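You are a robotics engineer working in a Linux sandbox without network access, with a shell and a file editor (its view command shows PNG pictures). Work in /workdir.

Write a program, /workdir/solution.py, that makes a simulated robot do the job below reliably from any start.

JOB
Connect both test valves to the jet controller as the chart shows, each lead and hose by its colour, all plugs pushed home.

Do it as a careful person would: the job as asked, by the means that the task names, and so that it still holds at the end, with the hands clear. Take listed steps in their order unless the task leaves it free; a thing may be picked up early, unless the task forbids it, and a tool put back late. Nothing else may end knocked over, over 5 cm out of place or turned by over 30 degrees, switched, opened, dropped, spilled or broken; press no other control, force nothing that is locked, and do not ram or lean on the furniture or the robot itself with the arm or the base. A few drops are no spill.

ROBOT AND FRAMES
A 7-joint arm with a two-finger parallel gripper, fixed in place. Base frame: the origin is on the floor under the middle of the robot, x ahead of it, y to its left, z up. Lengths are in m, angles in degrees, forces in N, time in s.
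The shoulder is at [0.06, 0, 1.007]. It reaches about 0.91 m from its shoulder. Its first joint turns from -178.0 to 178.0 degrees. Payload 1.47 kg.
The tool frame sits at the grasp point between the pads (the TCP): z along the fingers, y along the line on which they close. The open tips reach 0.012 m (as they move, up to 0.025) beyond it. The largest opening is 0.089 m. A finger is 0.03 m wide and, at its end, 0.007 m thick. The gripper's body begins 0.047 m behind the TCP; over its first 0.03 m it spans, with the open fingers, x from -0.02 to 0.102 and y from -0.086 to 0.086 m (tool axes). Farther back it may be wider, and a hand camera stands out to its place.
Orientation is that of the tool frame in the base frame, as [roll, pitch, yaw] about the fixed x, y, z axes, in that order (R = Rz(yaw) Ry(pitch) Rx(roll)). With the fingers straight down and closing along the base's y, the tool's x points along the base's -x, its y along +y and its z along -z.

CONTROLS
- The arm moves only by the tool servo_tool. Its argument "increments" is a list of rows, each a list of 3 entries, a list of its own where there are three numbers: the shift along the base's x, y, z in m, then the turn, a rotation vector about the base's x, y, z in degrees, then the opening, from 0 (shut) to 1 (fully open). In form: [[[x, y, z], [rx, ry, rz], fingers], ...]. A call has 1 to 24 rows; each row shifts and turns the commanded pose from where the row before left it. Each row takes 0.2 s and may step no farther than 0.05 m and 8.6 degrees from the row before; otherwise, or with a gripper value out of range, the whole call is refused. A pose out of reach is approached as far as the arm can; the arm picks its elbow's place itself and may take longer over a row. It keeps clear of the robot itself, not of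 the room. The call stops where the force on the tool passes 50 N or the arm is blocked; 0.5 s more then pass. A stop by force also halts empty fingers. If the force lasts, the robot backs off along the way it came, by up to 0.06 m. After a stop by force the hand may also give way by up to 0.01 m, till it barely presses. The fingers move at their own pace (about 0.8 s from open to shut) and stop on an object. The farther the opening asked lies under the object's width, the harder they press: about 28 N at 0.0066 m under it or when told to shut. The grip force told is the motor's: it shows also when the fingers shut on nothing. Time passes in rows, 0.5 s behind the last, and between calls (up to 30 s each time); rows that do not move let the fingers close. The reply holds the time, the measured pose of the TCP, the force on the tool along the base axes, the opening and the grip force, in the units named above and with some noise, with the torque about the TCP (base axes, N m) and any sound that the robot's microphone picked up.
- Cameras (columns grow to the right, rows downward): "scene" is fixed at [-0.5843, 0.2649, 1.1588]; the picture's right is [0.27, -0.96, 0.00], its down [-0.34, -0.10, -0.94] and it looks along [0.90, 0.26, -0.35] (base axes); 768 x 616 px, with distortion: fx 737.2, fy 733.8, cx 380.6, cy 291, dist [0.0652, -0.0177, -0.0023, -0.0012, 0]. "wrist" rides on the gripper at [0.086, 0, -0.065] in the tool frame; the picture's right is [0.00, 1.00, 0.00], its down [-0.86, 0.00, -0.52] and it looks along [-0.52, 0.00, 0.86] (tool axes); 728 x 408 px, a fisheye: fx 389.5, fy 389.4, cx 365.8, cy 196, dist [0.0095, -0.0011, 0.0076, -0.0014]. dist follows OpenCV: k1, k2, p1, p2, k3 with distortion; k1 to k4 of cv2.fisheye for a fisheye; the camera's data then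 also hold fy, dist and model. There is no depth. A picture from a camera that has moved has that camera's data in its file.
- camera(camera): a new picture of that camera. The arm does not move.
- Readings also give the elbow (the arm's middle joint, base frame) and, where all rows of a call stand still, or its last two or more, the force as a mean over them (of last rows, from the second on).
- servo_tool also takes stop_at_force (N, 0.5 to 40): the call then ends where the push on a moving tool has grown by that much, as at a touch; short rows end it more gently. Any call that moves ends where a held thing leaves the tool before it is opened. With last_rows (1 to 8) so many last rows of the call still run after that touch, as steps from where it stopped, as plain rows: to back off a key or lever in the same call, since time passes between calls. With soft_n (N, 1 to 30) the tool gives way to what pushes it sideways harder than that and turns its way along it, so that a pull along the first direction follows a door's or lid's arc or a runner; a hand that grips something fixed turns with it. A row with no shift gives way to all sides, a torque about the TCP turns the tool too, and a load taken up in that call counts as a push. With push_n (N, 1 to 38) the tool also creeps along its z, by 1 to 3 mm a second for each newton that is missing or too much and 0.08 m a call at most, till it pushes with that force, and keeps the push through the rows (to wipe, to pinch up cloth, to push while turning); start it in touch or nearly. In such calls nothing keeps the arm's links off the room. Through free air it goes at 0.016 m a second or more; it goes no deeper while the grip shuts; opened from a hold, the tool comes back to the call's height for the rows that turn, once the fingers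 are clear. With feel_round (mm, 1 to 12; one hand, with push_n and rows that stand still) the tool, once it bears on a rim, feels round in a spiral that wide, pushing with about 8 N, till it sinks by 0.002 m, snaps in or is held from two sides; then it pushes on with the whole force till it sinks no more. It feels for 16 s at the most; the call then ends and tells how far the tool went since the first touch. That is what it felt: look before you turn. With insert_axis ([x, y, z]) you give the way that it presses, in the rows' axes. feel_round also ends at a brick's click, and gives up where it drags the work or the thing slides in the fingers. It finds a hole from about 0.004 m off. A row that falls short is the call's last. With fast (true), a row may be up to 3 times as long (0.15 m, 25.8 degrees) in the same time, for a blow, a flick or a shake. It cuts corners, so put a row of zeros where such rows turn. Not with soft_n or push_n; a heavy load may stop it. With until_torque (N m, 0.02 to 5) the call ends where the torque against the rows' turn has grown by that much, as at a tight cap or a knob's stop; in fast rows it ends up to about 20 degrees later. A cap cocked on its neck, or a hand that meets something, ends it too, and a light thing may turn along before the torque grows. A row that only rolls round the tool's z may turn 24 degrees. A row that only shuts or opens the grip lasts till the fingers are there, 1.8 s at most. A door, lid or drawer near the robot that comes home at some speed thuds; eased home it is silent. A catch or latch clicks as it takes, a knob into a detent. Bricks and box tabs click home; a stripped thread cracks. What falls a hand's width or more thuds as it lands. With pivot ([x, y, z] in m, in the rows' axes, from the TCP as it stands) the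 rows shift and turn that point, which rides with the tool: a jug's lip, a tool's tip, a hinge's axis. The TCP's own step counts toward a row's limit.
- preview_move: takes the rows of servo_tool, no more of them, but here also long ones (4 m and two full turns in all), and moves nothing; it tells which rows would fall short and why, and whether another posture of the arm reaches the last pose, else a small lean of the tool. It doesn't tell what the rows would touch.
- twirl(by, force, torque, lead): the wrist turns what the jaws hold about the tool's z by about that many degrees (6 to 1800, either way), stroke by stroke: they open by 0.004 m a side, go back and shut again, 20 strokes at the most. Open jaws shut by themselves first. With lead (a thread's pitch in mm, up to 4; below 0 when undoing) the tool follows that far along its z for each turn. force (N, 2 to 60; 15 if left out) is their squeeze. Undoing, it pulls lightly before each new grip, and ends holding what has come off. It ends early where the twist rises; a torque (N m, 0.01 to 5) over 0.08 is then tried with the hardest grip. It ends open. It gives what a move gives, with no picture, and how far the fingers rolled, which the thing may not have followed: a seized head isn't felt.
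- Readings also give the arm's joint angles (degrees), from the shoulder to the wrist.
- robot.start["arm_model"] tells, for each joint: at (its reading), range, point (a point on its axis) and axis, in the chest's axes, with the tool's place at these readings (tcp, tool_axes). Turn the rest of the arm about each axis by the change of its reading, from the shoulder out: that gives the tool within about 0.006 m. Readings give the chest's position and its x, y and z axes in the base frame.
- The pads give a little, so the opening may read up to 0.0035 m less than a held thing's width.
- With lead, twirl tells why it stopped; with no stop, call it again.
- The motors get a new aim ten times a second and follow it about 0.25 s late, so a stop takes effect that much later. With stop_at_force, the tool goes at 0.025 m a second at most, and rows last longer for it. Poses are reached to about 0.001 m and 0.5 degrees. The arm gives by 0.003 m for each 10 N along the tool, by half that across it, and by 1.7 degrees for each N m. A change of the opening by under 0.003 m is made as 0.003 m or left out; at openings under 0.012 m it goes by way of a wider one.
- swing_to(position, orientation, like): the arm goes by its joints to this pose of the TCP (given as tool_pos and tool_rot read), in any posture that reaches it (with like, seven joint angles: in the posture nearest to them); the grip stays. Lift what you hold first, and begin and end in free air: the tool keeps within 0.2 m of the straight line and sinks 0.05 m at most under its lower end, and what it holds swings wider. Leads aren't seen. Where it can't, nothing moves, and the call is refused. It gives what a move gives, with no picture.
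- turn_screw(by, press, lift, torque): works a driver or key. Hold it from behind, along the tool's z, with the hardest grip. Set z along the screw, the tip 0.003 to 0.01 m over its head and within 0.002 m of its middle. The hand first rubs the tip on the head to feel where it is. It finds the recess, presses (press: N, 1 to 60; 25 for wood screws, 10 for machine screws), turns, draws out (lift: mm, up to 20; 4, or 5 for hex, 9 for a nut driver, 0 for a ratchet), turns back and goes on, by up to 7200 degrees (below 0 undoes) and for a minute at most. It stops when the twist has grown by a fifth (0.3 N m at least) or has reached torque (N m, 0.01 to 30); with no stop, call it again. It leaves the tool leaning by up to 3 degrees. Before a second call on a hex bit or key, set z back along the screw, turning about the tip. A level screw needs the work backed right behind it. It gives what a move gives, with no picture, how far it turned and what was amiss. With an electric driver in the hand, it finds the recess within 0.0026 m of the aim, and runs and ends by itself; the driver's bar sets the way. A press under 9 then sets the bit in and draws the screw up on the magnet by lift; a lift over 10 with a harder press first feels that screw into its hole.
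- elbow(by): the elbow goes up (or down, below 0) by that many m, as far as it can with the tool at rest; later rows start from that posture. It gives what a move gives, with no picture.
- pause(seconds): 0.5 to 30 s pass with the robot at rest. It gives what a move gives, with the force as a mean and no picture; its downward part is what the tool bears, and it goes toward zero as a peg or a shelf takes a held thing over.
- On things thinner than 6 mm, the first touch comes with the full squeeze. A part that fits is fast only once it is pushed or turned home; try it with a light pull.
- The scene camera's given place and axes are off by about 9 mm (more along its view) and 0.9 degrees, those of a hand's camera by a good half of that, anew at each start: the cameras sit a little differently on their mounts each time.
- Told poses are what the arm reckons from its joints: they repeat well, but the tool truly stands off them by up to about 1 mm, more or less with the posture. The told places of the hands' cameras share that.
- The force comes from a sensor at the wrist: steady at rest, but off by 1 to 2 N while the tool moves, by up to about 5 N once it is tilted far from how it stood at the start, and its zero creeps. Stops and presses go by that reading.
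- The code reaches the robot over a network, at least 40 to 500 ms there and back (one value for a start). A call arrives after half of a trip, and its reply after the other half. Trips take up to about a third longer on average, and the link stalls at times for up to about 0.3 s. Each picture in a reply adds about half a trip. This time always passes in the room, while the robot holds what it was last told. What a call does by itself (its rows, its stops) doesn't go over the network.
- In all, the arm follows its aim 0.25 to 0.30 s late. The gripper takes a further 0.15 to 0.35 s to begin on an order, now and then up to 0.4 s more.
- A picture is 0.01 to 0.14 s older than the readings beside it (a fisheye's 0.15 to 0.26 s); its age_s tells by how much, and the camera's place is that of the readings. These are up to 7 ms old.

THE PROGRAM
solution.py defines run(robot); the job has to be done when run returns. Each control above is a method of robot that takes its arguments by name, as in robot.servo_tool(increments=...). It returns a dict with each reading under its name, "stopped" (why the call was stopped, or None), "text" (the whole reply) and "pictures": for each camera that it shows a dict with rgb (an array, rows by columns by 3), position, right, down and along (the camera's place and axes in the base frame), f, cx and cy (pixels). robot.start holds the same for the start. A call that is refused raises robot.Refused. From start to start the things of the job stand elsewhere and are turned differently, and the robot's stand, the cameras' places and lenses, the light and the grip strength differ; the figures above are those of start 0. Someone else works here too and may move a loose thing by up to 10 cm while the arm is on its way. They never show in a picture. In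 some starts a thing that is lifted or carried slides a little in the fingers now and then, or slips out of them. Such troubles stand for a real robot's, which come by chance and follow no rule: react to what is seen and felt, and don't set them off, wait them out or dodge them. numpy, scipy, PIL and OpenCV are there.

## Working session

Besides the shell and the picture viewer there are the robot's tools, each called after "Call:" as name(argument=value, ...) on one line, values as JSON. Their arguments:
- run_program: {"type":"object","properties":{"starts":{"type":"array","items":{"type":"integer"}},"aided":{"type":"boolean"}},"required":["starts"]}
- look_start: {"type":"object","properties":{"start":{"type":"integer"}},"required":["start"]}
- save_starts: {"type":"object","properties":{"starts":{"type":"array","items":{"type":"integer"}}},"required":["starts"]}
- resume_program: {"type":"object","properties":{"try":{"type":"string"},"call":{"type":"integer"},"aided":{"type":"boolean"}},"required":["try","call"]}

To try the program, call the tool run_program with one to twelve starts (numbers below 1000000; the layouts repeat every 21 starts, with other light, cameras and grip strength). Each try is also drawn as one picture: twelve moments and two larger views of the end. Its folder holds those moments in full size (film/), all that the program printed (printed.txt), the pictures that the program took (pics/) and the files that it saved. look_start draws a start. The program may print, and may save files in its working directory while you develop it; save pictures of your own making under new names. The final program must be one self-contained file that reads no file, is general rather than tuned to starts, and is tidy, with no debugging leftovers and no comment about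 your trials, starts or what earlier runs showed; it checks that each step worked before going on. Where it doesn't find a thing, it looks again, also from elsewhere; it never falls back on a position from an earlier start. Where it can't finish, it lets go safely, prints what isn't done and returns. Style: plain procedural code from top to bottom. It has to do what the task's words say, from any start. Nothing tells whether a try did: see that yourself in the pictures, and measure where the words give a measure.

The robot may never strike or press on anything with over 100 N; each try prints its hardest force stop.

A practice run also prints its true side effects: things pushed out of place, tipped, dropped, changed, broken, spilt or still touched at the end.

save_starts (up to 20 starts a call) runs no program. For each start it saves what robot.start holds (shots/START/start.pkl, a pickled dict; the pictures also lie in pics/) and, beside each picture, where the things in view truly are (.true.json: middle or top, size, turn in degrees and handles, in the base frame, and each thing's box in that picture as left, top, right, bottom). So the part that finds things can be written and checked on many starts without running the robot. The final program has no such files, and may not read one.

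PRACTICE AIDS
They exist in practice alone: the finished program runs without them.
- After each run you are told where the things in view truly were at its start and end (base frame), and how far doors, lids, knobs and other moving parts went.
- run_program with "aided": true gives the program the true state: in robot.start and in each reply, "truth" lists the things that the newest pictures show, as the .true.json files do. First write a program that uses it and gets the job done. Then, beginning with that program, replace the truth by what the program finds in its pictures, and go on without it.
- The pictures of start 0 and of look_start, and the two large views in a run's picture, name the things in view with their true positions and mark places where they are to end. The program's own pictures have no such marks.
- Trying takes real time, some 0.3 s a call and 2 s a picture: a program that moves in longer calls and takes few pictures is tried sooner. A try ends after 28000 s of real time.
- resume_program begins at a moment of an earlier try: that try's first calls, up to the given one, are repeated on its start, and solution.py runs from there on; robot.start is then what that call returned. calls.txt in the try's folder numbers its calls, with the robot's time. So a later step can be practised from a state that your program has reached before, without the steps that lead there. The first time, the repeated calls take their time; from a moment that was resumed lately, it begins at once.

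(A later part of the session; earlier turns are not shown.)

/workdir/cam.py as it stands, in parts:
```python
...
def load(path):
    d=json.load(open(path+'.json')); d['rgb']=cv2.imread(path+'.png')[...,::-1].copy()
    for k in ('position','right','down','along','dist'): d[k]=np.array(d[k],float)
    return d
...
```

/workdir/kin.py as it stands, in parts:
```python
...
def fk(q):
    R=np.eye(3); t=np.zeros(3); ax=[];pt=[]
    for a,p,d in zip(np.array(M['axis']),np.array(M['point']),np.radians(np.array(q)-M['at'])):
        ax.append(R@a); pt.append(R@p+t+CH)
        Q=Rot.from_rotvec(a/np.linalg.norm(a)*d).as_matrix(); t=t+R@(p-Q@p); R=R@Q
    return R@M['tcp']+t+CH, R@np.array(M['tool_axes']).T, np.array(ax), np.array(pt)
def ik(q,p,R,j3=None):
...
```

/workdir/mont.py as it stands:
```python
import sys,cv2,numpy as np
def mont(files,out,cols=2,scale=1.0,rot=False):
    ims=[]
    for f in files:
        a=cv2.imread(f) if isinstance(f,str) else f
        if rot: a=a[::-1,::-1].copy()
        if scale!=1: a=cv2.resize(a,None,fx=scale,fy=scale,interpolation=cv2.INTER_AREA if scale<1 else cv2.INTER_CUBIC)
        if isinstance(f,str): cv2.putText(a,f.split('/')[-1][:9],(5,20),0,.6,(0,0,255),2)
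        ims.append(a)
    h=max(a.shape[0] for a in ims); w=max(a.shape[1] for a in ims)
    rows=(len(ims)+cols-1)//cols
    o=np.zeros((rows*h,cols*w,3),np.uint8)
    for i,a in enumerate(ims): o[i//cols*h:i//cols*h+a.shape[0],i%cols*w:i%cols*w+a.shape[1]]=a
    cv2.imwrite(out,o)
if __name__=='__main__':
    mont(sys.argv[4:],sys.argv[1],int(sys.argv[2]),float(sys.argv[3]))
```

View /workdir/v/a.png

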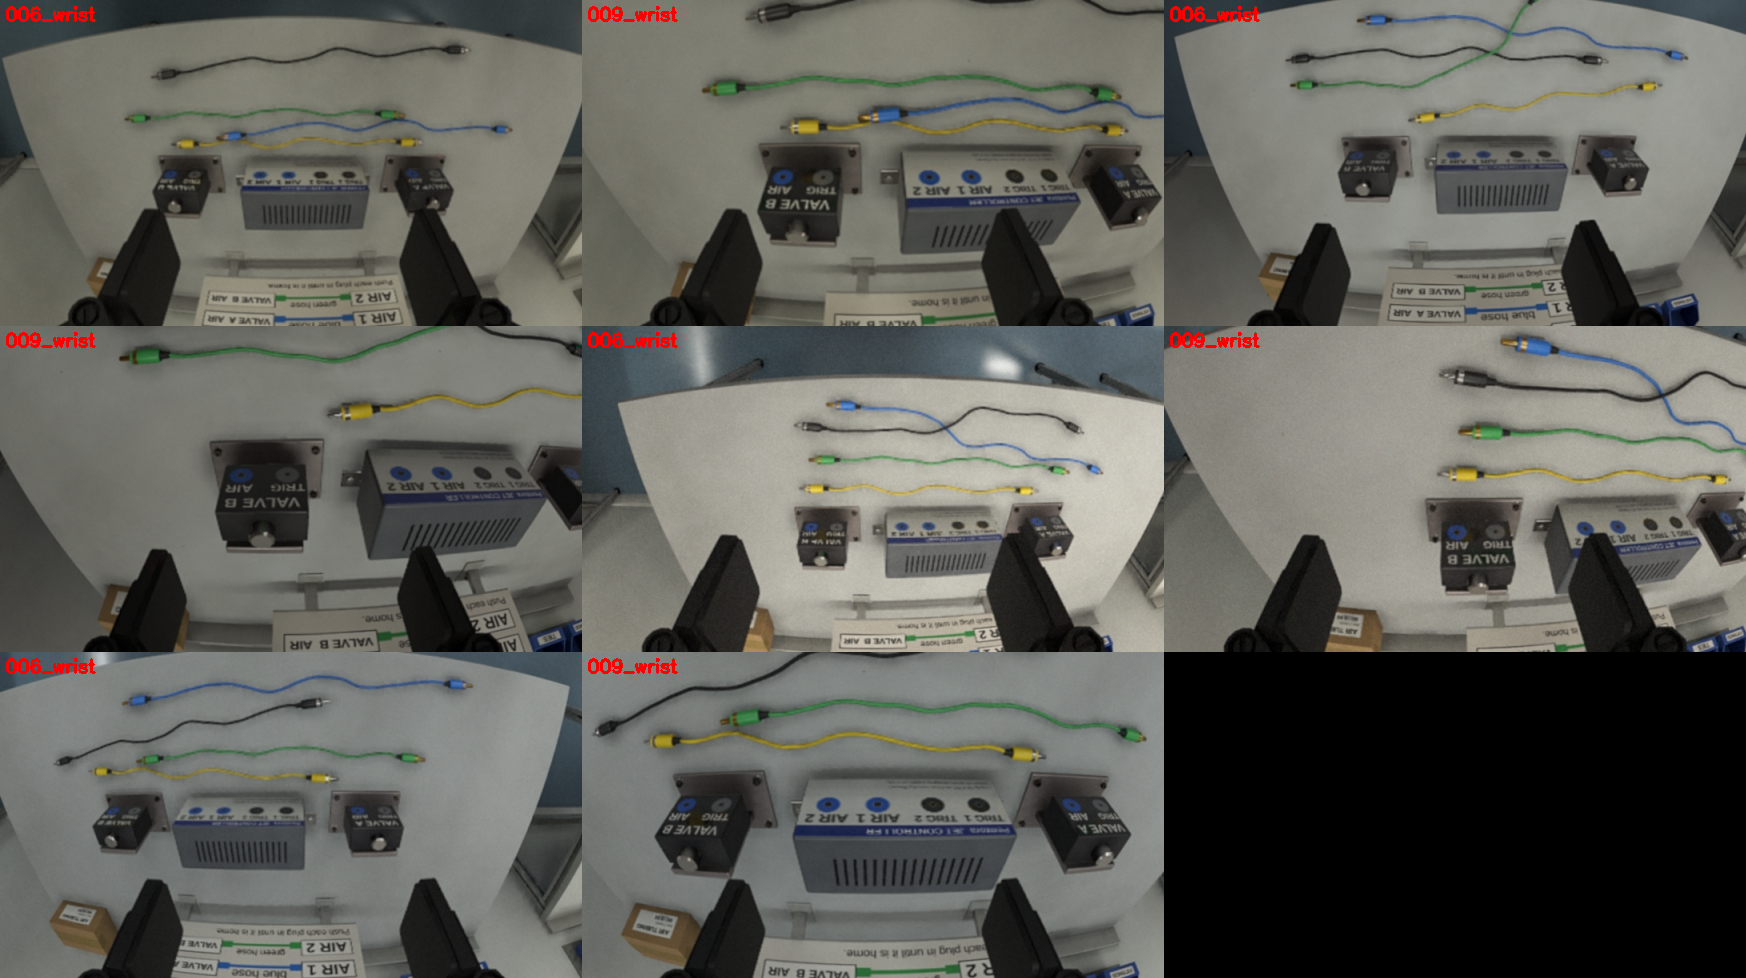

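```bash
mkdir -p /workdir/src; cd /workdir; cat > src/a_head.py <<'E'
"""Connects two test valves to the jet controller with four colour-coded leads and hoses."""
import itertools

import cv2
import numpy as np
from scipy import ndimage
from scipy.optimize import least_squares
from scipy.spatial.transform import Rotation

# The hook-up chart: each cable's two sockets, the left one first as seen from the front.
CHART = {
    "yellow": ("VALVE A TRIG", "TRIG 1"),
    "black": ("TRIG 2", "VALVE B TRIG"),
    "blue": ("VALVE A AIR", "AIR 1"),
    "green": ("AIR 2", "VALVE B AIR"),
}

# The equipment, in m: each socket's device and place along the row of sockets.
SOCKETS = {
    "VALVE A TRIG": (0, -0.2275), "VALVE A AIR": (0, -0.1825),
    "TRIG 1": (1, -0.072), "TRIG 2": (1, -0.026), "AIR 1": (1, 0.026), "AIR 2": (1, 0.072),
    "VALVE B TRIG": (2, 0.1825), "VALVE B AIR": (2, 0.2275),
}
SOCKET_HEIGHT = 0.045
DISC_RADIUS = 0.011

FULL_OPENING = 0.089
UP = np.array([0.0, 0.0, 1.0])


# ---------------------------------------------------------------- geometry

def unit(v):
    return v / np.linalg.norm(v, axis=-1, keepdims=True)


def turn(axis, degrees):
    return Rotation.from_rotvec(np.asarray(axis, float) * degrees, degrees=True).as_matrix()


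def level(heading):
    """The level unit vector with this heading (degrees)."""
    return np.array([np.cos(np.radians(heading)), np.sin(np.radians(heading)), 0.0])


def wrap(degrees):
    return (degrees + 180.0) % 360.0 - 180.0


def hand_axes(heading, lean=0.0, roll=0.0):
    """Tool axes with the fingers down and the camera looking along the heading.

    lean swings the fingertips forward, roll swings them to the right of the heading.
    """
    ahead = level(heading)
    left = np.cross(UP, ahead)
    return turn(ahead, -roll) @ turn(left, -lean) @ np.column_stack([-ahead, left, -UP])
E
cat > src/b_cam.py <<'E'


# ---------------------------------------------------------------- the hand camera

def make_view(picture):
    """A picture with its told pose and its colours balanced on the bench top."""
    rgb = picture["rgb"].astype(np.float32)
    flat = rgb[::4, ::4].reshape(-1, 3)
    bright = flat.sum(1)
    low, high = np.percentile(bright, [60, 90])
    white = np.median(flat[(bright >= low) & (bright <= high)], axis=0)
    u, _, vt = np.linalg.svd(np.column_stack([picture["right"], picture["down"], picture["along"]]))
    return {"image": rgb / np.maximum(white, 1.0), "told_axes": u @ vt,
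            "told_place": np.asarray(picture["position"], float),
            "focal": np.array([picture["f"], picture["fy"]]),
            "centre": np.array([picture["cx"], picture["cy"]]), "dist": np.asarray(picture["dist"])}


def mounted(view, mount):
    """The view with its pose corrected by the mount's error (shift, rotation vector)."""
    return dict(view, place=view["told_place"] + view["told_axes"] @ mount[:3],
                axes=view["told_axes"] @ Rotation.from_rotvec(mount[3:]).as_matrix())


def lens_factor(view, angle):
    k, a2 = view["dist"], angle * angle
    return 1 + a2 * (k[0] + a2 * (k[1] + a2 * (k[2] + a2 * k[3])))


def project(view, points):
    q = (np.asarray(points) - view["place"]) @ view["axes"]
    off = np.hypot(q[..., 0], q[..., 1]) + 1e-12
    angle = np.arctan2(off, q[..., 2])
    return q[..., :2] * (angle * lens_factor(view, angle) / off)[..., None] * view["focal"] + view["centre"]


def rays(view, pixels):
    xy = (np.asarray(pixels, float) - view["centre"]) / view["focal"]
    off = np.linalg.norm(xy, axis=-1, keepdims=True) + 1e-12
    angle = off
    for _ in range(5):
        angle = off / lens_factor(view, angle)
    return np.concatenate([xy / off * np.sin(angle), np.cos(angle)], -1) @ view["axes"].T


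def on_plane(view, pixels, point, normal):
    d = rays(view, pixels)
    return view["place"] + d * ((point - view["place"]) @ normal / (d @ normal))[..., None]


def sample(view, points):
    """The colours at a 2-D array of points; NaN outside the picture."""
    uv = project(view, points).astype(np.float32)
    return cv2.remap(view["image"], uv[..., 0], uv[..., 1], cv2.INTER_LINEAR,
                     borderMode=cv2.BORDER_CONSTANT, borderValue=(np.nan,) * 3)
E
cat > src/c_sock.py <<'E'


# ---------------------------------------------------------------- finding the sockets

def find_row(view, height):
    """The row of sockets from its four blue discs: (middle, heading into the sockets) or None."""
    log = np.log(cv2.GaussianBlur(view["image"], (0, 0), 0.8) + 0.03)
    offsets = np.array([at for name, (_, at) in SOCKETS.items() if "AIR" in name])
    spots = []
    for limit in (0.5, 0.7, 0.9):
        mask = (log[..., 2] - log[..., 0] > limit) & (log[..., 2] - log[..., 1] > 0.4 * limit)
        _, _, stats, centres = cv2.connectedComponentsWithStats(mask.astype(np.uint8))
        for (_, _, w, h, area), centre in zip(stats[1:], centres[1:]):
            if area < 10 or rays(view, centre)[2] > -0.3:
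                continue
            point = on_plane(view, centre, height * UP, UP)
            size = 2 * DISC_RADIUS * view["focal"][0] / np.linalg.norm(point - view["place"])
            if 0.5 * size < max(w, h) < 1.5 * size and area > 0.35 * w * h:
                spots.append(point)
    spots = np.array(spots)
    best = (0.005, None)
    for first, last in itertools.permutations(spots, 2):
        scale = np.linalg.norm(last - first) / (offsets[-1] - offsets[0])
        if not 0.85 < scale < 1.15:
            continue
        along = unit(last - first)
        wanted = first + np.outer(offsets - offsets[0], along) * scale
        miss = np.linalg.norm(wanted[:, None] - spots, axis=2).min(1).max()
        inward = np.cross(UP, along)
        if miss < best[0] and inward @ (first - view["place"]) > 0:
            middle = view["place"] + (first - along * offsets[0] * scale - view["place"]) / scale
            best = (miss, (middle, np.degrees(np.arctan2(inward[1], inward[0]))))
    return best[1]


def fit_disc(view, centre, inward, reach):
    """The middle of a socket's disc on its face, from the disc's rim, or None."""
    along = np.cross(inward, UP)
    angles = np.linspace(0, 2 * np.pi, 64, endpoint=False)
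    ring = np.column_stack([np.cos(angles), np.sin(angles)])
    spokes = ring[:, :1] * along + ring[:, 1:] * UP
    step = 0.0002
    radii = np.arange(DISC_RADIUS - 0.004, DISC_RADIUS + 0.004, step)

    def rim_strength(middle):
        colours = np.log(sample(view, middle + spokes[:, None] * radii[:, None]) + 0.08)
        return np.linalg.norm(np.nan_to_num(ndimage.gaussian_filter1d(colours, 2.0, axis=1, order=1)), axis=2)

    # Coarse: the place where the whole rim stands out from what surrounds it.
    shifts = np.arange(-reach, reach + 1e-9, 0.0007)
    middles = (centre + shifts[:, None, None] * along + shifts[None, :, None] * UP).reshape(-1, 1, 3)
    inside = np.log(sample(view, middles + spokes[::2] * (DISC_RADIUS - 0.0015)) + 0.08)
    outside = np.log(sample(view, middles + spokes[::2] * (DISC_RADIUS + 0.0015)) + 0.08)
    jump = np.nan_to_num(inside - outside)
    centre = middles[np.argmax(np.linalg.norm(jump.mean(1), axis=1)), 0]
    # Fine: a circle through the sharpest change along each spoke.
    for _ in range(2):
        strength = rim_strength(centre) * np.exp(-((radii - DISC_RADIUS) / 0.003) ** 2)
        strength = np.maximum(strength - 0.5 * strength.max(1, keepdims=True), 0) ** 2
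        seen = strength.sum(1) > 0
        if seen.sum() < 40:
            return None
        rim = (strength[seen] @ radii) / strength[seen].sum(1)
        basis = np.column_stack([ring[seen], np.ones(seen.sum())])
        fit = least_squares(lambda x: (basis @ x - rim) * 1000, [0, 0, DISC_RADIUS],
                            loss="cauchy", f_scale=0.25, x_scale=0.001)
        centre = centre + fit.x[0] * along + fit.x[1] * UP
    if (np.abs(fit.fun) < 0.5).sum() < 40 or abs(fit.x[2] - DISC_RADIUS) > 0.0012:
        return None
    DBG.append((fit.x[2], (np.abs(fit.fun) < 0.5).sum())) #DBG
    return centre
E
cat > dev.py <<'E'
import sys,glob,json,numpy as np,cv2
from cam import load
from mont import mont
def lib():
    g={'DBG':[]}
    src=''.join(open(f).read() for f in sorted(glob.glob('/workdir/src/[a-y]_*.py')))
    open('/tmp/lib_src.py','w').write(src)
    exec(compile(src,'/tmp/lib_src.py','exec'),g); return g
globals().update(lib())
def V(path,mount=np.zeros(6)): return mounted(make_view(load(path.replace('.png',''))),mount)
def show(img): return np.clip(np.nan_to_num(img)*170,0,255).astype(np.uint8)[...,::-1].copy()
E
cat > t2.py <<'E'
from dev import *
for s in range(11):
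    v=V(f'runs/004_start{s}/pics/006_wrist'); r=find_row(v,0.785); print(s,r and (np.round(r[0],3),round(r[1],1)),end=' ')
    if not r: print(); continue
    v=V(f'runs/004_start{s}/pics/009_wrist'); n=level(r[1]); DBG.clear()
    for k,(d,at) in SOCKETS.items():
        c0=r[0]+np.cross(n,UP)*at; c=fit_disc(v,c0,n,0.01)
        print(k[-6:],None if c is None else np.round((c-c0)[[0,2]]*1000,1),end=' ')
    print(np.round([d[0]*1000 for d in DBG],1))
E
python3 t2.py
```

```text
0 (array([0.252, 0.581, 0.781]), np.float64(90.2)) A TRIG [ 1.7 -0.6]  A AIR [-0.1 -0.5] TRIG 1 [ 0.3 -0.2] TRIG 2 [ 0.  -0.2] AIR 1 [-0.2 -0.3] AIR 2 [-0.3 -0.4] B TRIG [-0.1 -0.6]  B AIR [-1.3 -0.5] [11.1 11.4 10.4 10.4 10.5 10.5 11.3 11.4]
1 None 
2 (array([0.258, 0.633, 0.792]), np.float64(89.5)) A TRIG [-1.7 -1.9]  A AIR [-2.5 -2. ] TRIG 1 [-1.8 -1.6] TRIG 2 [-1.6 -1.4] AIR 1 [-1.7 -1.5] AIR 2 [-1.4 -1.5] B TRIG [-0.7 -1.2]  B AIR [-1.6 -1.1] [11.2 11.3 10.6 10.6 10.7 10.7 11.2 11.4]
3 (array([0.25 , 0.586, 0.78 ]), np.float64(89.9)) A TRIG [3.4 4.3]  A AIR [2.5 4.3] TRIG 1 [3.2 3.7] TRIG 2 [3.1 3.7] AIR 1 [2.8 3.5] AIR 2 [2.7 3.3] B TRIG [2.5 3.2]  B AIR [1.  2.9] [11.2 11.3 10.6 10.6 10.7 10.7 11.1 11.2]
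4 (array([0.257, 0.532, 0.788]), np.float64(89.4)) A TRIG [3.1 0.7]  A AIR [1.9 0.7] TRIG 1 [1.5 0.9] TRIG 2 [1.3 1.1] AIR 1 [0.8 0.9] AIR 2 [0.6 0.9] B TRIG [0.5 1. ]  B AIR [-0.6  1. ] [11.  11.2 10.5 10.5 10.7 10.7 11.1 11.2]
5 (array([0.304, 0.541, 0.785]), np.float64(90.6)) A TRIG [-3.3 -6.2]  A AIR [-3.8 -5.8] TRIG 1 [-2.  -5.7] TRIG 2 [-1.4 -5.6] AIR 1 [-0.7 -5.4] AIR 2 [ 0.3 -5.3] B TRIG [ 3.3 -5.2]  B AIR [ 3.4 -5.2] [11.2 11.2 11.  10.9 10.8 10.9 11.3 11.3]
6 (array([0.359, 0.584, 0.789]), np.float64(89.9)) A TRIG [5.1 4. ]  A AIR [3.4 4.4] TRIG 1 [2.4 4.8] TRIG 2 [1.7 5.1] AIR 1 [0.8 5.3] AIR 2 [0.4 5.7] B TRIG [-0.3  6.3]  B AIR [-1.7  6.5] [11.1 11.3 10.4 10.5 10.5 10.5 11.  11.2]
7 (array([0.145, 0.631, 0.798]), np.float64(89.5)) A TRIG None  A AIR [-2.3 -2.6] TRIG 1 [-0.2 -2.8] TRIG 2 [ 0.3 -2.9] AIR 1 [ 0.6 -3.1] AIR 2 [ 0.9 -3.1] B TRIG [ 1.6 -3.6]  B AIR [ 0.6 -3.5] [11.3 10.6 10.6 10.6 10.6 11.3 11.3]
8 (array([0.205, 0.539, 0.78 ]), np.float64(90.8)) A TRIG None  A AIR [-1.9 -2.3] TRIG 1 [-2.3 -1.8] TRIG 2 [-2.5 -1.6] AIR 1 [-2.8 -1.4] AIR 2 [-2.6 -1.3] B TRIG [-1.4 -0.8]  B AIR [-1.9 -0.6] [11.1 10.5 10.6 10.7 10.7 11.3 11.3]
9 (array([0.153, 0.626, 0.782]), np.float64(90.5)) A TRIG None  A AIR [1.8 0.3] TRIG 1 [1.1 0.4] TRIG 2 [0.6 0.5] AIR 1 [-0.1  0.6] AIR 2 [-0.2  0.6] B TRIG [-0.2  0.9]  B AIR [-1.2  1.4] [11.3 10.4 10.4 10.6 10.6 11.2 11.3]
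10 (array([0.352, 0.541, 0.788]), np.float64(90.3)) A TRIG [-2.4 -4.2]  A AIR [-3.2 -4.1] TRIG 1 [-1.7 -3.6] TRIG 2 [-1.4 -3.5] AIR 1 [-0.9 -3.4] AIR 2 [-0.2 -3.2] B TRIG [ 1.7 -2.8]  B AIR [ 1.5 -2.7] [11.3 11.4 10.6 10.6 10.6 10.7 11.3 11.5]
```

```bash
cd /workdir; cat > t3.py <<'E'
from dev import *
v=V('runs/004_start1/pics/006_wrist')
log = np.log(cv2.GaussianBlur(v["image"], (0, 0), 0.8) + 0.03)
a=np.stack([np.clip((log[...,2]-log[...,0])*160,0,255)]*3,-1).astype(np.uint8)
mont([show(v['image'])[120:320,130:600],a[120:320,130:600]],'v/a.png',1,2.5)
E
python3 t3.py
```

```text
(no output)
```

View /workdir/v/a.png

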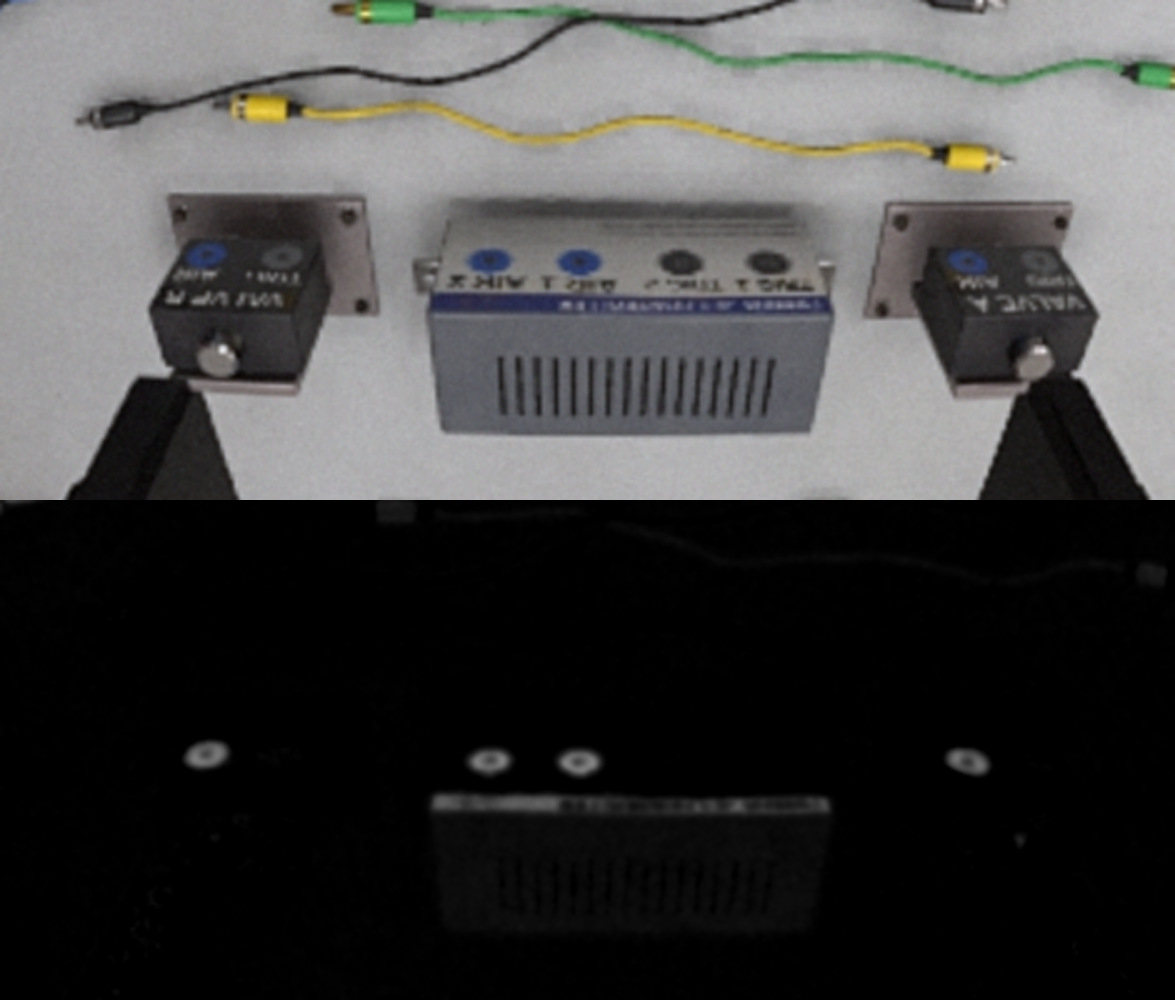

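```bash
cd /workdir; cat > t3.py <<'E'
from dev import *
for s in range(11):
    v=V(f'runs/004_start{s}/pics/006_wrist')
    log = np.log(cv2.GaussianBlur(v["image"], (0, 0), 0.8) + 0.03)
    if s==1:
        for x,y in((212,221),(325,224),(362,224),(517,224)): print(np.round((log[...,2]-log[...,0])[y-4:y+5,x-8:x+9].max(),2),np.round((log[...,2]-log[...,1])[y-4:y+5,x-8:x+9].max(),2), on_plane(v,[x,y],.785*UP,UP))
    print(s,find_row(v,.785))
E
sed -i 's/for limit in (0.5, 0.7, 0.9)/for limit in (0.3, 0.45, 0.6, 0.8)/; s/-0.2275/-0.227/; s/0.2275/0.227/; s/0.1825/0.183/g' src/*.py; python3 t3.py
```

```text
0 (array([0.25229785, 0.5810645 , 0.77986835]), np.float64(90.28381846827386))
0.77 0.54 [0.47394332 0.58209577 0.785     ]
0.79 0.53 [0.3191149  0.58412679 0.785     ]
0.81 0.55 [0.27128818 0.58374603 0.785     ]
0.72 0.48 [0.06028789 0.58505203 0.785     ]
1 (array([0.24548122, 0.58230734, 0.78838236]), np.float64(89.88609996673102))
2 (array([0.25816343, 0.63347261, 0.79216221]), np.float64(89.75625773417192))
3 (array([0.25096992, 0.58571398, 0.78049824]), np.float64(89.72846423195847))
4 (array([0.25797448, 0.53191596, 0.78709215]), np.float64(89.41720048712376))
5 (array([0.30447085, 0.54046616, 0.78544613]), np.float64(90.62028637938866))
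6 (array([0.35941311, 0.58388653, 0.78915678]), np.float64(89.84669410197915))
7 (array([0.14565372, 0.63107679, 0.79761766]), np.float64(89.61864218649794))
8 (array([0.20570973, 0.53846388, 0.78052842]), np.float64(90.75615654936777))
9 (array([0.15338559, 0.62571529, 0.7822897 ]), np.float64(90.49068551567164))
10 (array([0.35263897, 0.54112707, 0.78755225]), np.float64(90.34142283105872))
```

```bash
cd /workdir; cat > t4.py <<'E'
from kin import *
from dev import hand_axes
for x,y in ((.2,.61),(.38,.56),(.48,.615),(.582,.565)):
    for roll in (0,15,25,35):
        R=hand_axes(90,0,roll); o=''
        q=[60,30,0,100,0,50,-170]
        for j3 in (0,20,40,60,80,100):
            q,e=ik(q,np.array([x,y,.785])-R[:,2]*.018,R,j3); o+=f'| j4 {q[3]:.0f} j5 {q[4]:.0f} j7 {q[6]:.0f} ez {fk(q)[3][3][2]:.2f}' if e<1e-3 else '| --- '
        print(x,roll,o)
print(hand_axes(90,0,20)[:,2],hand_axes(90,20,0)[:,2])
E
python3 t4.py
```

```text
0.2 0 | j4 87 j5 -0 j7 -193 ez 1.20| j4 86 j5 -17 j7 -183 ez 1.19| j4 85 j5 -34 j7 -174 ez 1.17| j4 83 j5 -53 j7 -165 ez 1.13| j4 82 j5 -74 j7 -159 ez 1.07| j4 81 j5 -95 j7 -158 ez 1.00
0.2 15 | j4 90 j5 -20 j7 -176 ez 1.20| j4 89 j5 -35 j7 -167 ez 1.19| j4 88 j5 -51 j7 -160 ez 1.18| j4 86 j5 -68 j7 -154 ez 1.14| j4 85 j5 -87 j7 -151 ez 1.08| j4 86 j5 -108 j7 -153 ez 1.00
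0.2 25 | j4 91 j5 -32 j7 -164 ez 1.20| j4 89 j5 -47 j7 -157 ez 1.19| j4 88 j5 -61 j7 -151 ez 1.17| j4 87 j5 -77 j7 -147 ez 1.14| j4 87 j5 -95 j7 -146 ez 1.07| j4 88 j5 -118 j7 -151 ez 0.99
0.2 35 | j4 90 j5 -44 j7 -154 ez 1.19| j4 89 j5 -57 j7 -148 ez 1.18| j4 88 j5 -70 j7 -144 ez 1.17| j4 87 j5 -85 j7 -142 ez 1.13| j4 87 j5 -104 j7 -143 ez 1.06| j4 89 j5 -129 j7 -151 ez 0.98
0.38 0 | j4 80 j5 -0 j7 -210 ez 1.18| j4 80 j5 -17 j7 -200 ez 1.17| j4 78 j5 -35 j7 -191 ez 1.15| j4 77 j5 -54 j7 -184 ez 1.12| j4 75 j5 -75 j7 -178 ez 1.07| j4 75 j5 -95 j7 -177 ez 1.00
0.38 15 | j4 90 j5 -19 j7 -193 ez 1.20| j4 89 j5 -36 j7 -183 ez 1.19| j4 88 j5 -52 j7 -176 ez 1.17| j4 86 j5 -70 j7 -170 ez 1.14| j4 85 j5 -89 j7 -168 ez 1.07| j4 86 j5 -110 j7 -170 ez 0.99
0.38 25 | j4 94 j5 -35 j7 -178 ez 1.20| j4 93 j5 -50 j7 -170 ez 1.20| j4 91 j5 -65 j7 -165 ez 1.18| j4 90 j5 -80 j7 -161 ez 1.14| j4 90 j5 -99 j7 -161 ez 1.07| j4 92 j5 -121 j7 -167 ez 0.98
0.38 35 | j4 96 j5 -51 j7 -163 ez 1.20| j4 95 j5 -64 j7 -158 ez 1.20| j4 94 j5 -77 j7 -154 ez 1.18| j4 94 j5 -91 j7 -153 ez 1.14| j4 94 j5 -109 j7 -156 ez 1.07| j4 97 j5 -134 j7 -166 ez 0.96
0.48 0 | --- | --- | --- | --- | --- | --- 
0.48 15 | j4 48 j5 -15 j7 -204 ez 1.09| j4 47 j5 -35 j7 -198 ez 1.08| j4 45 j5 -54 j7 -193 ez 1.07| j4 44 j5 -73 j7 -190 ez 1.05| j4 44 j5 -93 j7 -190 ez 1.03| j4 44 j5 -113 j7 -191 ez 1.01
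0.48 25 | j4 60 j5 -28 j7 -193 ez 1.11| j4 59 j5 -47 j7 -186 ez 1.11| j4 57 j5 -66 j7 -182 ez 1.09| j4 57 j5 -84 j7 -180 ez 1.07| j4 57 j5 -103 j7 -180 ez 1.03| j4 58 j5 -124 j7 -184 ez 1.00
0.48 35 | j4 67 j5 -43 j7 -179 ez 1.13| j4 65 j5 -61 j7 -174 ez 1.12| j4 64 j5 -78 j7 -171 ez 1.10| j4 64 j5 -96 j7 -170 ez 1.07| j4 65 j5 -115 j7 -173 ez 1.03| j4 67 j5 -136 j7 -179 ez 0.98
0.582 0 | --- | --- | --- | --- | --- | --- 
0.582 15 | j4 23 j5 -12 j7 -216 ez 1.02| j4 22 j5 -33 j7 -212 ez 1.02| j4 21 j5 -53 j7 -210 ez 1.01| --- | --- | --- 
0.582 25 | j4 54 j5 -26 j7 -204 ez 1.09| j4 52 j5 -46 j7 -197 ez 1.09| j4 51 j5 -65 j7 -193 ez 1.07| j4 50 j5 -84 j7 -191 ez 1.05| j4 50 j5 -104 j7 -191 ez 1.03| j4 51 j5 -123 j7 -194 ez 1.00
0.582 35 | j4 64 j5 -42 j7 -189 ez 1.11| j4 62 j5 -61 j7 -183 ez 1.11| j4 61 j5 -79 j7 -180 ez 1.09| j4 61 j5 -97 j7 -179 ez 1.06| j4 62 j5 -116 j7 -182 ez 1.02| j4 64 j5 -136 j7 -188 ez 0.98
[ 3.42020143e-01 -2.09426937e-17 -9.39692621e-01] [ 2.09426937e-17  3.42020143e-01 -9.39692621e-01]
```

```bash
cd /workdir; cat >> src/c_sock.py <<'E'


def socket_places(row):
    """Each socket's place, from the row's heading and the three devices' origins."""
    along = np.cross(level(row["heading"]), UP)
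    return {name: row["origins"][device] + along * at for name, (device, at) in SOCKETS.items()}


def adjust(views, row):
    """Fits the row of sockets and the camera's mount to several views: (row, mount) or None."""
    x = np.concatenate([np.zeros(6), [np.radians(row["heading"])], np.ravel(row["origins"])])

    def as_row(x):
        return {"heading": np.degrees(x[6]), "origins": x[7:].reshape(3, 3)}

    def misses(x):
        places = socket_places(as_row(x))
        out = [x[:3] / 0.005, x[3:6] / 0.009, (x[9::3] - x[9::3].mean()) / 0.001]
        for view, found in zip(views, sightings):
            if found:
                view = mounted(view, x[:6])
                points = np.array([places[name] for name in found])
                scale = np.linalg.norm(points - view["place"], axis=1) / view["focal"][0] / 0.0004
                out.append(((project(view, points) - list(found.values())) * scale[:, None]).ravel())
        return np.concatenate(out)

    for reach in (0.016, 0.004):
        sightings = []
        for view in views:
            view, found = mounted(view, x[:6]), {}
            for name, place in socket_places(as_row(x)).items():
                sight = place - view["place"]
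                if np.linalg.norm(sight) < 0.33 and unit(sight) @ level(np.degrees(x[6])) > 0.3:
                    disc = fit_disc(view, place, level(np.degrees(x[6])), reach)
                    if disc is not None:
                        found[name] = project(view, disc)
            sightings.append(found)
        for device in range(3):
            if sum(any(SOCKETS[name][0] == device for name in found) for found in sightings) < 2:
                return None
        fit = least_squares(misses, x, loss="soft_l1", x_scale=0.001)
        x = fit.x
    log("adjust", np.round(x[:3] * 1000, 1), np.round(np.degrees(x[3:6]), 2), round(np.degrees(x[6]), 2), np.round(x[7:], 4), "rms", np.round(np.std(fit.fun), 2), [len(f) for f in sightings]) #DBG
    return (as_row(x), x[:6]) if np.median(np.abs(fit.fun)) < 1.5 else None
E
cat > src/m_move.py <<'E'


# ---------------------------------------------------------------- moving

class Trouble(Exception):
    """A step did not work; the text says which."""


def note(job, reply):
    job["reply"] = reply
    job["place"] = np.array(reply["tool_pos"])
    job["axes"] = Rotation.from_euler("xyz", reply["tool_rot"], degrees=True).as_matrix()
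    log("  ", *(reply.get(k) for k in ("t", "tool_pos", "tool_rot", "ft_force", "wrist_torque", "grip_width", "gripper_force", "joint angles")), (reply["stopped"] or "")[:90], {k: v for k, v in reply.items() if k not in KNOWN}) #DBG
    return reply


def servo(job, rows, **options):
    """Runs rows of (shift, turn) with the present grip; returns why it stopped early, or None."""
    rows = [[list(map(float, shift)), list(map(float, spin)), job["grip"]] for shift, spin in rows]
    for first in range(0, len(rows), 24):
        stopped = note(job, job["robot"].servo_tool(increments=rows[first:first + 24], **options))["stopped"]
        if stopped:
            return stopped
    return None


def still(count):
    return [(np.zeros(3), np.zeros(3))] * count


def move(job, place, angles=None, step=0.04, **options):
    """Goes straight to a place and (heading, lean, roll); headings beyond 360 are not wrapped."""
    start = np.array(job["angles"], float)
    end = start if angles is None else np.array(angles, float)
    count = int(np.ceil(max(np.linalg.norm(place - job["place"]) / step, np.abs(end - start).sum() / 7.5, 1)))
    slack = Rotation.from_matrix(job["axes"] @ hand_axes(*start).T).as_rotvec()
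    count = max(count, int(np.ceil((np.abs(end - start).sum() + np.degrees(np.linalg.norm(slack))) / 8.0)))
    rows, before = [], job["axes"]
    for part in np.arange(1, count + 1) / count:
        axes = Rotation.from_rotvec(slack * (1 - part)).as_matrix() @ hand_axes(*(start + (end - start) * part))
        rows.append(((place - job["place"]) / count, Rotation.from_matrix(axes @ before.T).as_rotvec(degrees=True)))
        before = axes
    stopped = servo(job, rows, **options)
    if stopped:
        parts = np.linspace(0, 1, 2 * count + 1)
        end = start + (end - start) * max(
            parts, key=lambda part: np.sum(hand_axes(*(start + (end - start) * part)) * job["axes"]))
    job["angles"] = end
    return stopped


def set_opening(job, width):
    job["grip"] = float(np.clip(width / FULL_OPENING, 0, 1))
    servo(job, still(2))


def look(job):
    """A new view from the hand camera, once the arm is at rest."""
    note(job, job["robot"].pause(seconds=0.5))
    reply = job["robot"].camera(camera="wrist")
    view = make_view(reply["pictures"]["wrist"])
    job["truth"] = reply.get("truth") #DBG
    PICS.append(dict(reply["pictures"]["wrist"], truth=reply.get("truth"), tool=(job["place"], job["axes"]), mount=job["mount"], tag=job.get("tag"), width=job["reply"]["grip_width"])); log("PIC", len(PICS) - 1, job.get("tag")) #DBG
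    return mounted(view, job["mount"])


def roll_to_reach(job, point, heading, lean, beyond):
    """The least roll with which the arm reaches the point, which lies this far beyond the TCP."""
    for roll in sorted(range(-36, 37, 3), key=abs):
        wrist = point - hand_axes(heading, lean, roll)[:, 2] * (beyond + WRIST_LENGTH)
        if np.linalg.norm(wrist - job["shoulder"]) < WRIST_REACH:
            return roll
    raise Trouble("a place is out of reach")


def look_at(job, target, heading, lean, distance):
    """Aims the camera at a target and takes a view."""
    roll = roll_to_reach(job, target + 0.08 * UP - 0.03 * level(heading), heading, lean, 0.0)
    axes = hand_axes(heading, lean, roll)
    move(job, target - axes @ (CAMERA_PLACE + CAMERA_ALONG * distance), (heading, lean, roll))
    return look(job)


def find_sockets(job):
    """Finds the row of sockets from above, then measures it and the camera's mount from close by."""
    for x, y in ((0.26, 0.40), (0.18, 0.45), (0.36, 0.42), (0.26, 0.30), (0.08, 0.42)):
        move(job, np.array([x, y, 1.13]), (90 if x > 0.2 else 110, 0, 0))
        found = find_row(look(job), 0.785)
        if found is None:
            continue
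        middle, heading = found
        along = np.cross(level(heading), UP)
        views = [look_at(job, middle + along * at, heading + swing, lean, distance)
                 for at, swing, lean, distance in SURVEY]
        fitted = adjust(views, {"heading": heading, "origins": np.tile(middle, (3, 1))})
        move(job, job["place"] + 0.1 * UP)
        if fitted is not None:
            job["row"], job["mount"] = fitted
            return
    raise Trouble("the sockets were not found")


def begin(robot):
    job = {"robot": robot, "grip": 1.0, "mount": np.zeros(6)}
    note(job, robot.start)
    joints = robot.start["joint angles"]
    heading = np.degrees(np.arctan2(-job["axes"][1, 0], -job["axes"][0, 0]))
    unwrapped = joints[0] + joints[2] - joints[6] + 180
    job["angles"] = np.array([unwrapped + wrap(heading - unwrapped), 0, 0])
    job["shoulder"] = np.array(robot.start["chest position"]) + robot.start["arm_model"]["point"][1]
    return job
E
python3 - <<'E'
p='/workdir/src/a_head.py'; s=open(p).read()
s=s.replace('FULL_OPENING = 0.089\n','''# The hand, in m.
FULL_OPENING = 0.089
CAMERA_PLACE = np.array([0.0863, 0.0, -0.0649])
CAMERA_ALONG = np.array([-0.515, 0.0, 0.857])
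WRIST_LENGTH = 0.247
WRIST_REACH = 0.70

# Close views of the sockets: place along the row, swing of the heading, lean, distance.
SURVEY = ((0.205, -15, 22, 0.19), (0.205, 35, 0, 0.20), (0.03, 0, 25, 0.20), (0.0, 50, 0, 0.22),
          (-0.03, 5, 0, 0.20), (-0.205, 15, 0, 0.20), (-0.205, 50, 20, 0.19))

''')
open(p,'w').write(s)
E
cat > src/a_zdbg.py <<'E'
import pickle #DBG
DBG, PICS = [], [] #DBG
KNOWN = {'stopped', 'text', 't', 'tool_pos', 'tool_rot', 'ft_force', 'wrist_torque', 'grip_width', 'gripper_force', 'joint angles', 'elbow', "joints allow a turn about the tool's z of", 'chest position', 'chest axes', 'truth', 'pictures', 'arm_model'} #DBG
def log(*a): print(*a, file=open("log.txt", "a")) #DBG
E
cat > build.sh <<'E'
#!/bin/bash
# build.sh main.py [final]
cd /workdir; cat src/[a-y]_*.py $1 > solution.py
if [ "$2" = final ]; then sed -i '/#DBG$/d' solution.py; fi
python3 -m py_compile solution.py
E
chmod +x build.sh; sed -i "s/    exec(compile(src,'\/tmp\/lib_src.py','exec'),g); return g/    exec(compile(src,'\/tmp\/lib_src.py','exec'),g); g['log']=print; return g/" dev.py
cat > x1.py <<'E'
def true_plugs(job):
    out=[]
    for t in job["truth"]["things"] if isinstance(job["truth"],dict) else job["truth"]:
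        if "plug" in t["name"]: out.append(t)
    return out
def run(robot):
    job=begin(robot)
    try:
        job["tag"]="survey"
        find_sockets(job)
        job["tag"]="over"
        mid=job["row"]["origins"][1]
        for dx,h in((-0.15,110),(0.17,90)):
            move(job,np.array([mid[0]+dx,mid[1]-0.20,1.02]),(h,0,0)); look(job)
        log(job["truth"])
    finally:
        pickle.dump((PICS,{k:v for k,v in job.items() if k!="robot"}),open("pics.pkl","wb"))
E
./build.sh x1.py
```

```text
(no output)
```

Call:
run_program(starts=[0,6,9], aided=true)

```text
start 0: the program ran to its end; ended at 44 s after 32 calls; force stops 0; side effects: none; picture: runs/005_start0/film.png
truly, at the start (base frame, m): blue air hose middle [0.123, 0.517, 0.743]; blue hose plug middle [-0.125, 0.514, 0.747], turned 90.0 degrees; blue hose plug middle [0.371, 0.534, 0.747], turned 97.0 degrees; black trigger lead middle [0.239, 0.401, 0.743]; black plug middle [0.011, 0.377, 0.747], turned 96.0 degrees; black plug middle [0.469, 0.422, 0.747], turned 96.0 degrees; green air hose middle [0.323, 0.494, 0.743]; green hose plug middle [0.111, 0.493, 0.747], turned 88.0 degrees; green hose plug middle [0.536, 0.496, 0.747], turned -90.0 degrees; yellow trigger lead middle [0.261, 0.548, 0.743]; yellow plug middle [0.067, 0.544, 0.747], turned 91.0 degrees; yellow plug middle [0.455, 0.547, 0.747], turned 91.0 degrees
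truly, at the end (base frame, m): blue air hose middle [0.123, 0.517, 0.743]; blue hose plug middle [-0.125, 0.514, 0.747], turned 90.0 degrees; blue hose plug middle [0.371, 0.534, 0.747], turned 97.0 degrees; black trigger lead middle [0.239, 0.401, 0.743]; black plug middle [0.011, 0.377, 0.747], turned 96.0 degrees; black plug middle [0.469, 0.422, 0.747], turned 96.0 degrees; green air hose middle [0.323, 0.494, 0.743]; green hose plug middle [0.111, 0.493, 0.747], turned 88.0 degrees; green hose plug middle [0.536, 0.496, 0.747], turned -90.0 degrees; yellow trigger lead middle [0.261, 0.548, 0.743]; yellow plug middle [0.067, 0.544, 0.747], turned 91.0 degrees; yellow plug middle [0.455, 0.547, 0.747], turned 91.0 degrees

start 6: the program ran to its end; ended at 45 s after 32 calls; force stops 0; side effects: none; picture: runs/005_start6/film.png
truly, at the start (base frame, m): blue air hose middle [0.275, 0.386, 0.743]; blue hose plug middle [0.027, 0.392, 0.747], turned 89.0 degrees; blue hose plug middle [0.523, 0.378, 0.747], turned 88.0 degrees; black trigger lead middle [0.233, 0.464, 0.743]; black plug middle [0.004, 0.479, 0.747], turned 86.0 degrees; black plug middle [0.463, 0.447, 0.747], turned 86.0 degrees; green air hose middle [0.344, 0.484, 0.743]; green hose plug middle [0.132, 0.492, 0.747], turned 88.0 degrees; green hose plug middle [0.556, 0.474, 0.747], turned -93.0 degrees; yellow trigger lead middle [0.312, 0.539, 0.743]; yellow plug middle [0.118, 0.535, 0.747], turned 91.0 degrees; yellow plug middle [0.506, 0.54, 0.747], turned 92.0 degrees
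truly, at the end (base frame, m): blue air hose middle [0.275, 0.386, 0.743]; blue hose plug middle [0.027, 0.392, 0.747], turned 89.0 degrees; blue hose plug middle [0.523, 0.378, 0.747], turned 88.0 degrees; black trigger lead middle [0.233, 0.464, 0.743]; black plug middle [0.004, 0.479, 0.747], turned 86.0 degrees; black plug middle [0.463, 0.447, 0.747], turned 86.0 degrees; green air hose middle [0.344, 0.484, 0.743]; green hose plug middle [0.132, 0.492, 0.747], turned 88.0 degrees; green hose plug middle [0.556, 0.474, 0.747], turned -93.0 degrees; yellow trigger lead middle [0.312, 0.539, 0.743]; yellow plug middle [0.118, 0.535, 0.747], turned 91.0 degrees; yellow plug middle [0.506, 0.54, 0.747], turned 92.0 degrees

start 9: the program ran to its end; ended at 45 s after 32 calls; force stops 0; side effects: none; picture: runs/005_start9/film.png
truly, at the start (base frame, m): blue air hose middle [0.076, 0.493, 0.743]; blue hose plug middle [-0.165, 0.544, 0.747], turned 72.0 degrees; blue hose plug middle [0.313, 0.435, 0.747], turned -96.0 degrees; black trigger lead middle [0.141, 0.461, 0.744]; black plug middle [-0.083, 0.461, 0.747], turned 71.0 degrees; black plug middle [0.367, 0.468, 0.747], turned -99.0 degrees; green air hose middle [0.137, 0.533, 0.743]; green hose plug middle [-0.074, 0.547, 0.747], turned 81.0 degrees; green hose plug middle [0.349, 0.526, 0.747], turned -93.0 degrees; yellow trigger lead middle [0.178, 0.587, 0.743]; yellow plug middle [-0.015, 0.59, 0.747], turned 89.0 degrees; yellow plug middle [0.373, 0.581, 0.747], turned 90.0 degrees
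truly, at the end (base frame, m): blue air hose middle [0.076, 0.493, 0.743]; blue hose plug middle [-0.165, 0.544, 0.747], turned 72.0 degrees; blue hose plug middle [0.313, 0.435, 0.747], turned -96.0 degrees; black trigger lead middle [0.141, 0.461, 0.744]; black plug middle [-0.083, 0.461, 0.747], turned 71.0 degrees; black plug middle [0.367, 0.468, 0.747], turned -99.0 degrees; green air hose middle [0.137, 0.533, 0.743]; green hose plug middle [-0.074, 0.547, 0.747], turned 81.0 degrees; green hose plug middle [0.349, 0.526, 0.747], turned -93.0 degrees; yellow trigger lead middle [0.178, 0.587, 0.743]; yellow plug middle [-0.015, 0.59, 0.747], turned 89.0 degrees; yellow plug middle [0.373, 0.581, 0.747], turned 90.0 degrees
```

```bash
cd /workdir; grep -h adjust runs/005*/log.txt; grep -E 'stopped|short' runs/005*/log.txt | cut -c1-300; tail -1 runs/005_start0/log.txt | cut -c1-300; python3 mont.py v/a.png 3 0.7 $(ls runs/005_start6/pics/*wrist.png | tail -9)
```

```text
adjust [ 1.6  2.5 -1. ] [-0.38  0.01  0.17] 90.0 [0.25   0.584  0.7845 0.2498 0.5842 0.7843 0.2496 0.5844 0.7842] rms 0.31 [4, 2, 8, 4, 7, 5, 3]
adjust [ 7.5 -3.2  3.8] [-0.21  0.12 -0.13] 90.05 [0.35   0.5849 0.7858 0.3499 0.5847 0.7859 0.3496 0.5843 0.7861] rms 0.78 [4, 5, 7, 4, 7, 5, 3]
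adjust [0.9 4.  3.5] [-0.47  0.16  0.41] 89.96 [0.1502 0.6349 0.7853 0.1503 0.6351 0.7854 0.1503 0.6351 0.7854] rms 0.34 [4, 2, 7, 4, 7, 4, 3]
[{'name': 'blue air hose', 'centre': [0.123, 0.517, 0.743], 'corners': [[0.347, 0.531, 0.747], [0.347, 0.531, 0.747], [-0.101, 0.514, 0.747], [-0.101, 0.514, 0.747]], 'top_z': 0.747}, {'name': 'blue hose plug', 'centre': [-0.125, 0.514, 0.747], 'size': [0.014, 0.014, 0.052], 'yaw': 90.0, 'tilt': 90,
```

View /workdir/v/a.png

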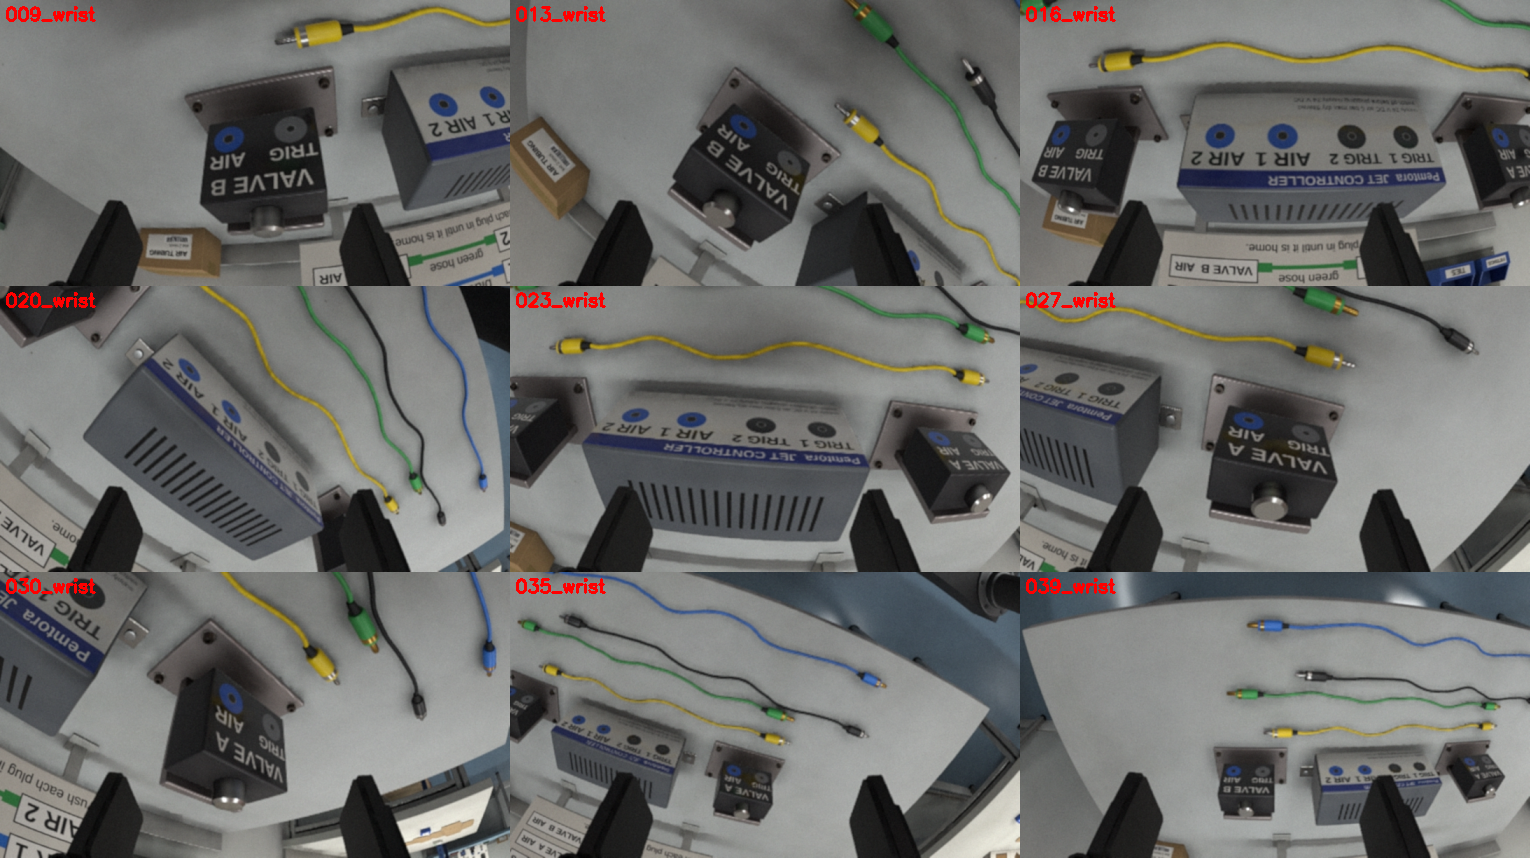

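```bash
cd /workdir; cat > t5.py <<'E'
from dev import *
import pickle
ims=[]
for s in (0,6,9):
    P,job=pickle.load(open(f'runs/005_start{s}/pics.pkl','rb'))
    for t in P[-1]['truth']+P[-2]['truth']:
        if 'plug' not in t['name']: continue
        c=np.array(t['centre']); h=t['yaw']-90
        if abs(wrap(h))>90: h+=180
        if c[0]<job['row']['origins'][1][0]: h+=180
        a=level(h); l=np.cross(UP,a)
        vs=[mounted(make_view(p),job['mount']) for p in P]
        sc=[(np.linalg.norm(c-v['place'])+abs(unit(c-v['place'])@a)*.5+(0 if (np.abs(project(v,c)-[364,130])<[300,110]).all() else 9)) for v in vs]
        if min(sc)>0.42 or any(k==(s,tuple(c)) for k,_ in ims): continue
        v=vs[int(np.argmin(sc))]
        g=c+a*np.arange(-40,40,.2)[None,:,None]/1000+l*np.arange(15,-15,-.2)[:,None,None]/1000
        im=show(sample(v,g))
        for x in range(0,400,25): cv2.line(im,(x,0),(x,8 if x!=200 else 25),(0,0,255),1)
        cv2.putText(im,f"{unit(c-v['place'])@a:.2f}",(5,140),0,.5,(0,0,255))
        ims.append(((s,tuple(c)),im))
mont([i for _,i in ims],'v/a.png',4)
E
python3 t5.py
```

```text
(no output)
```

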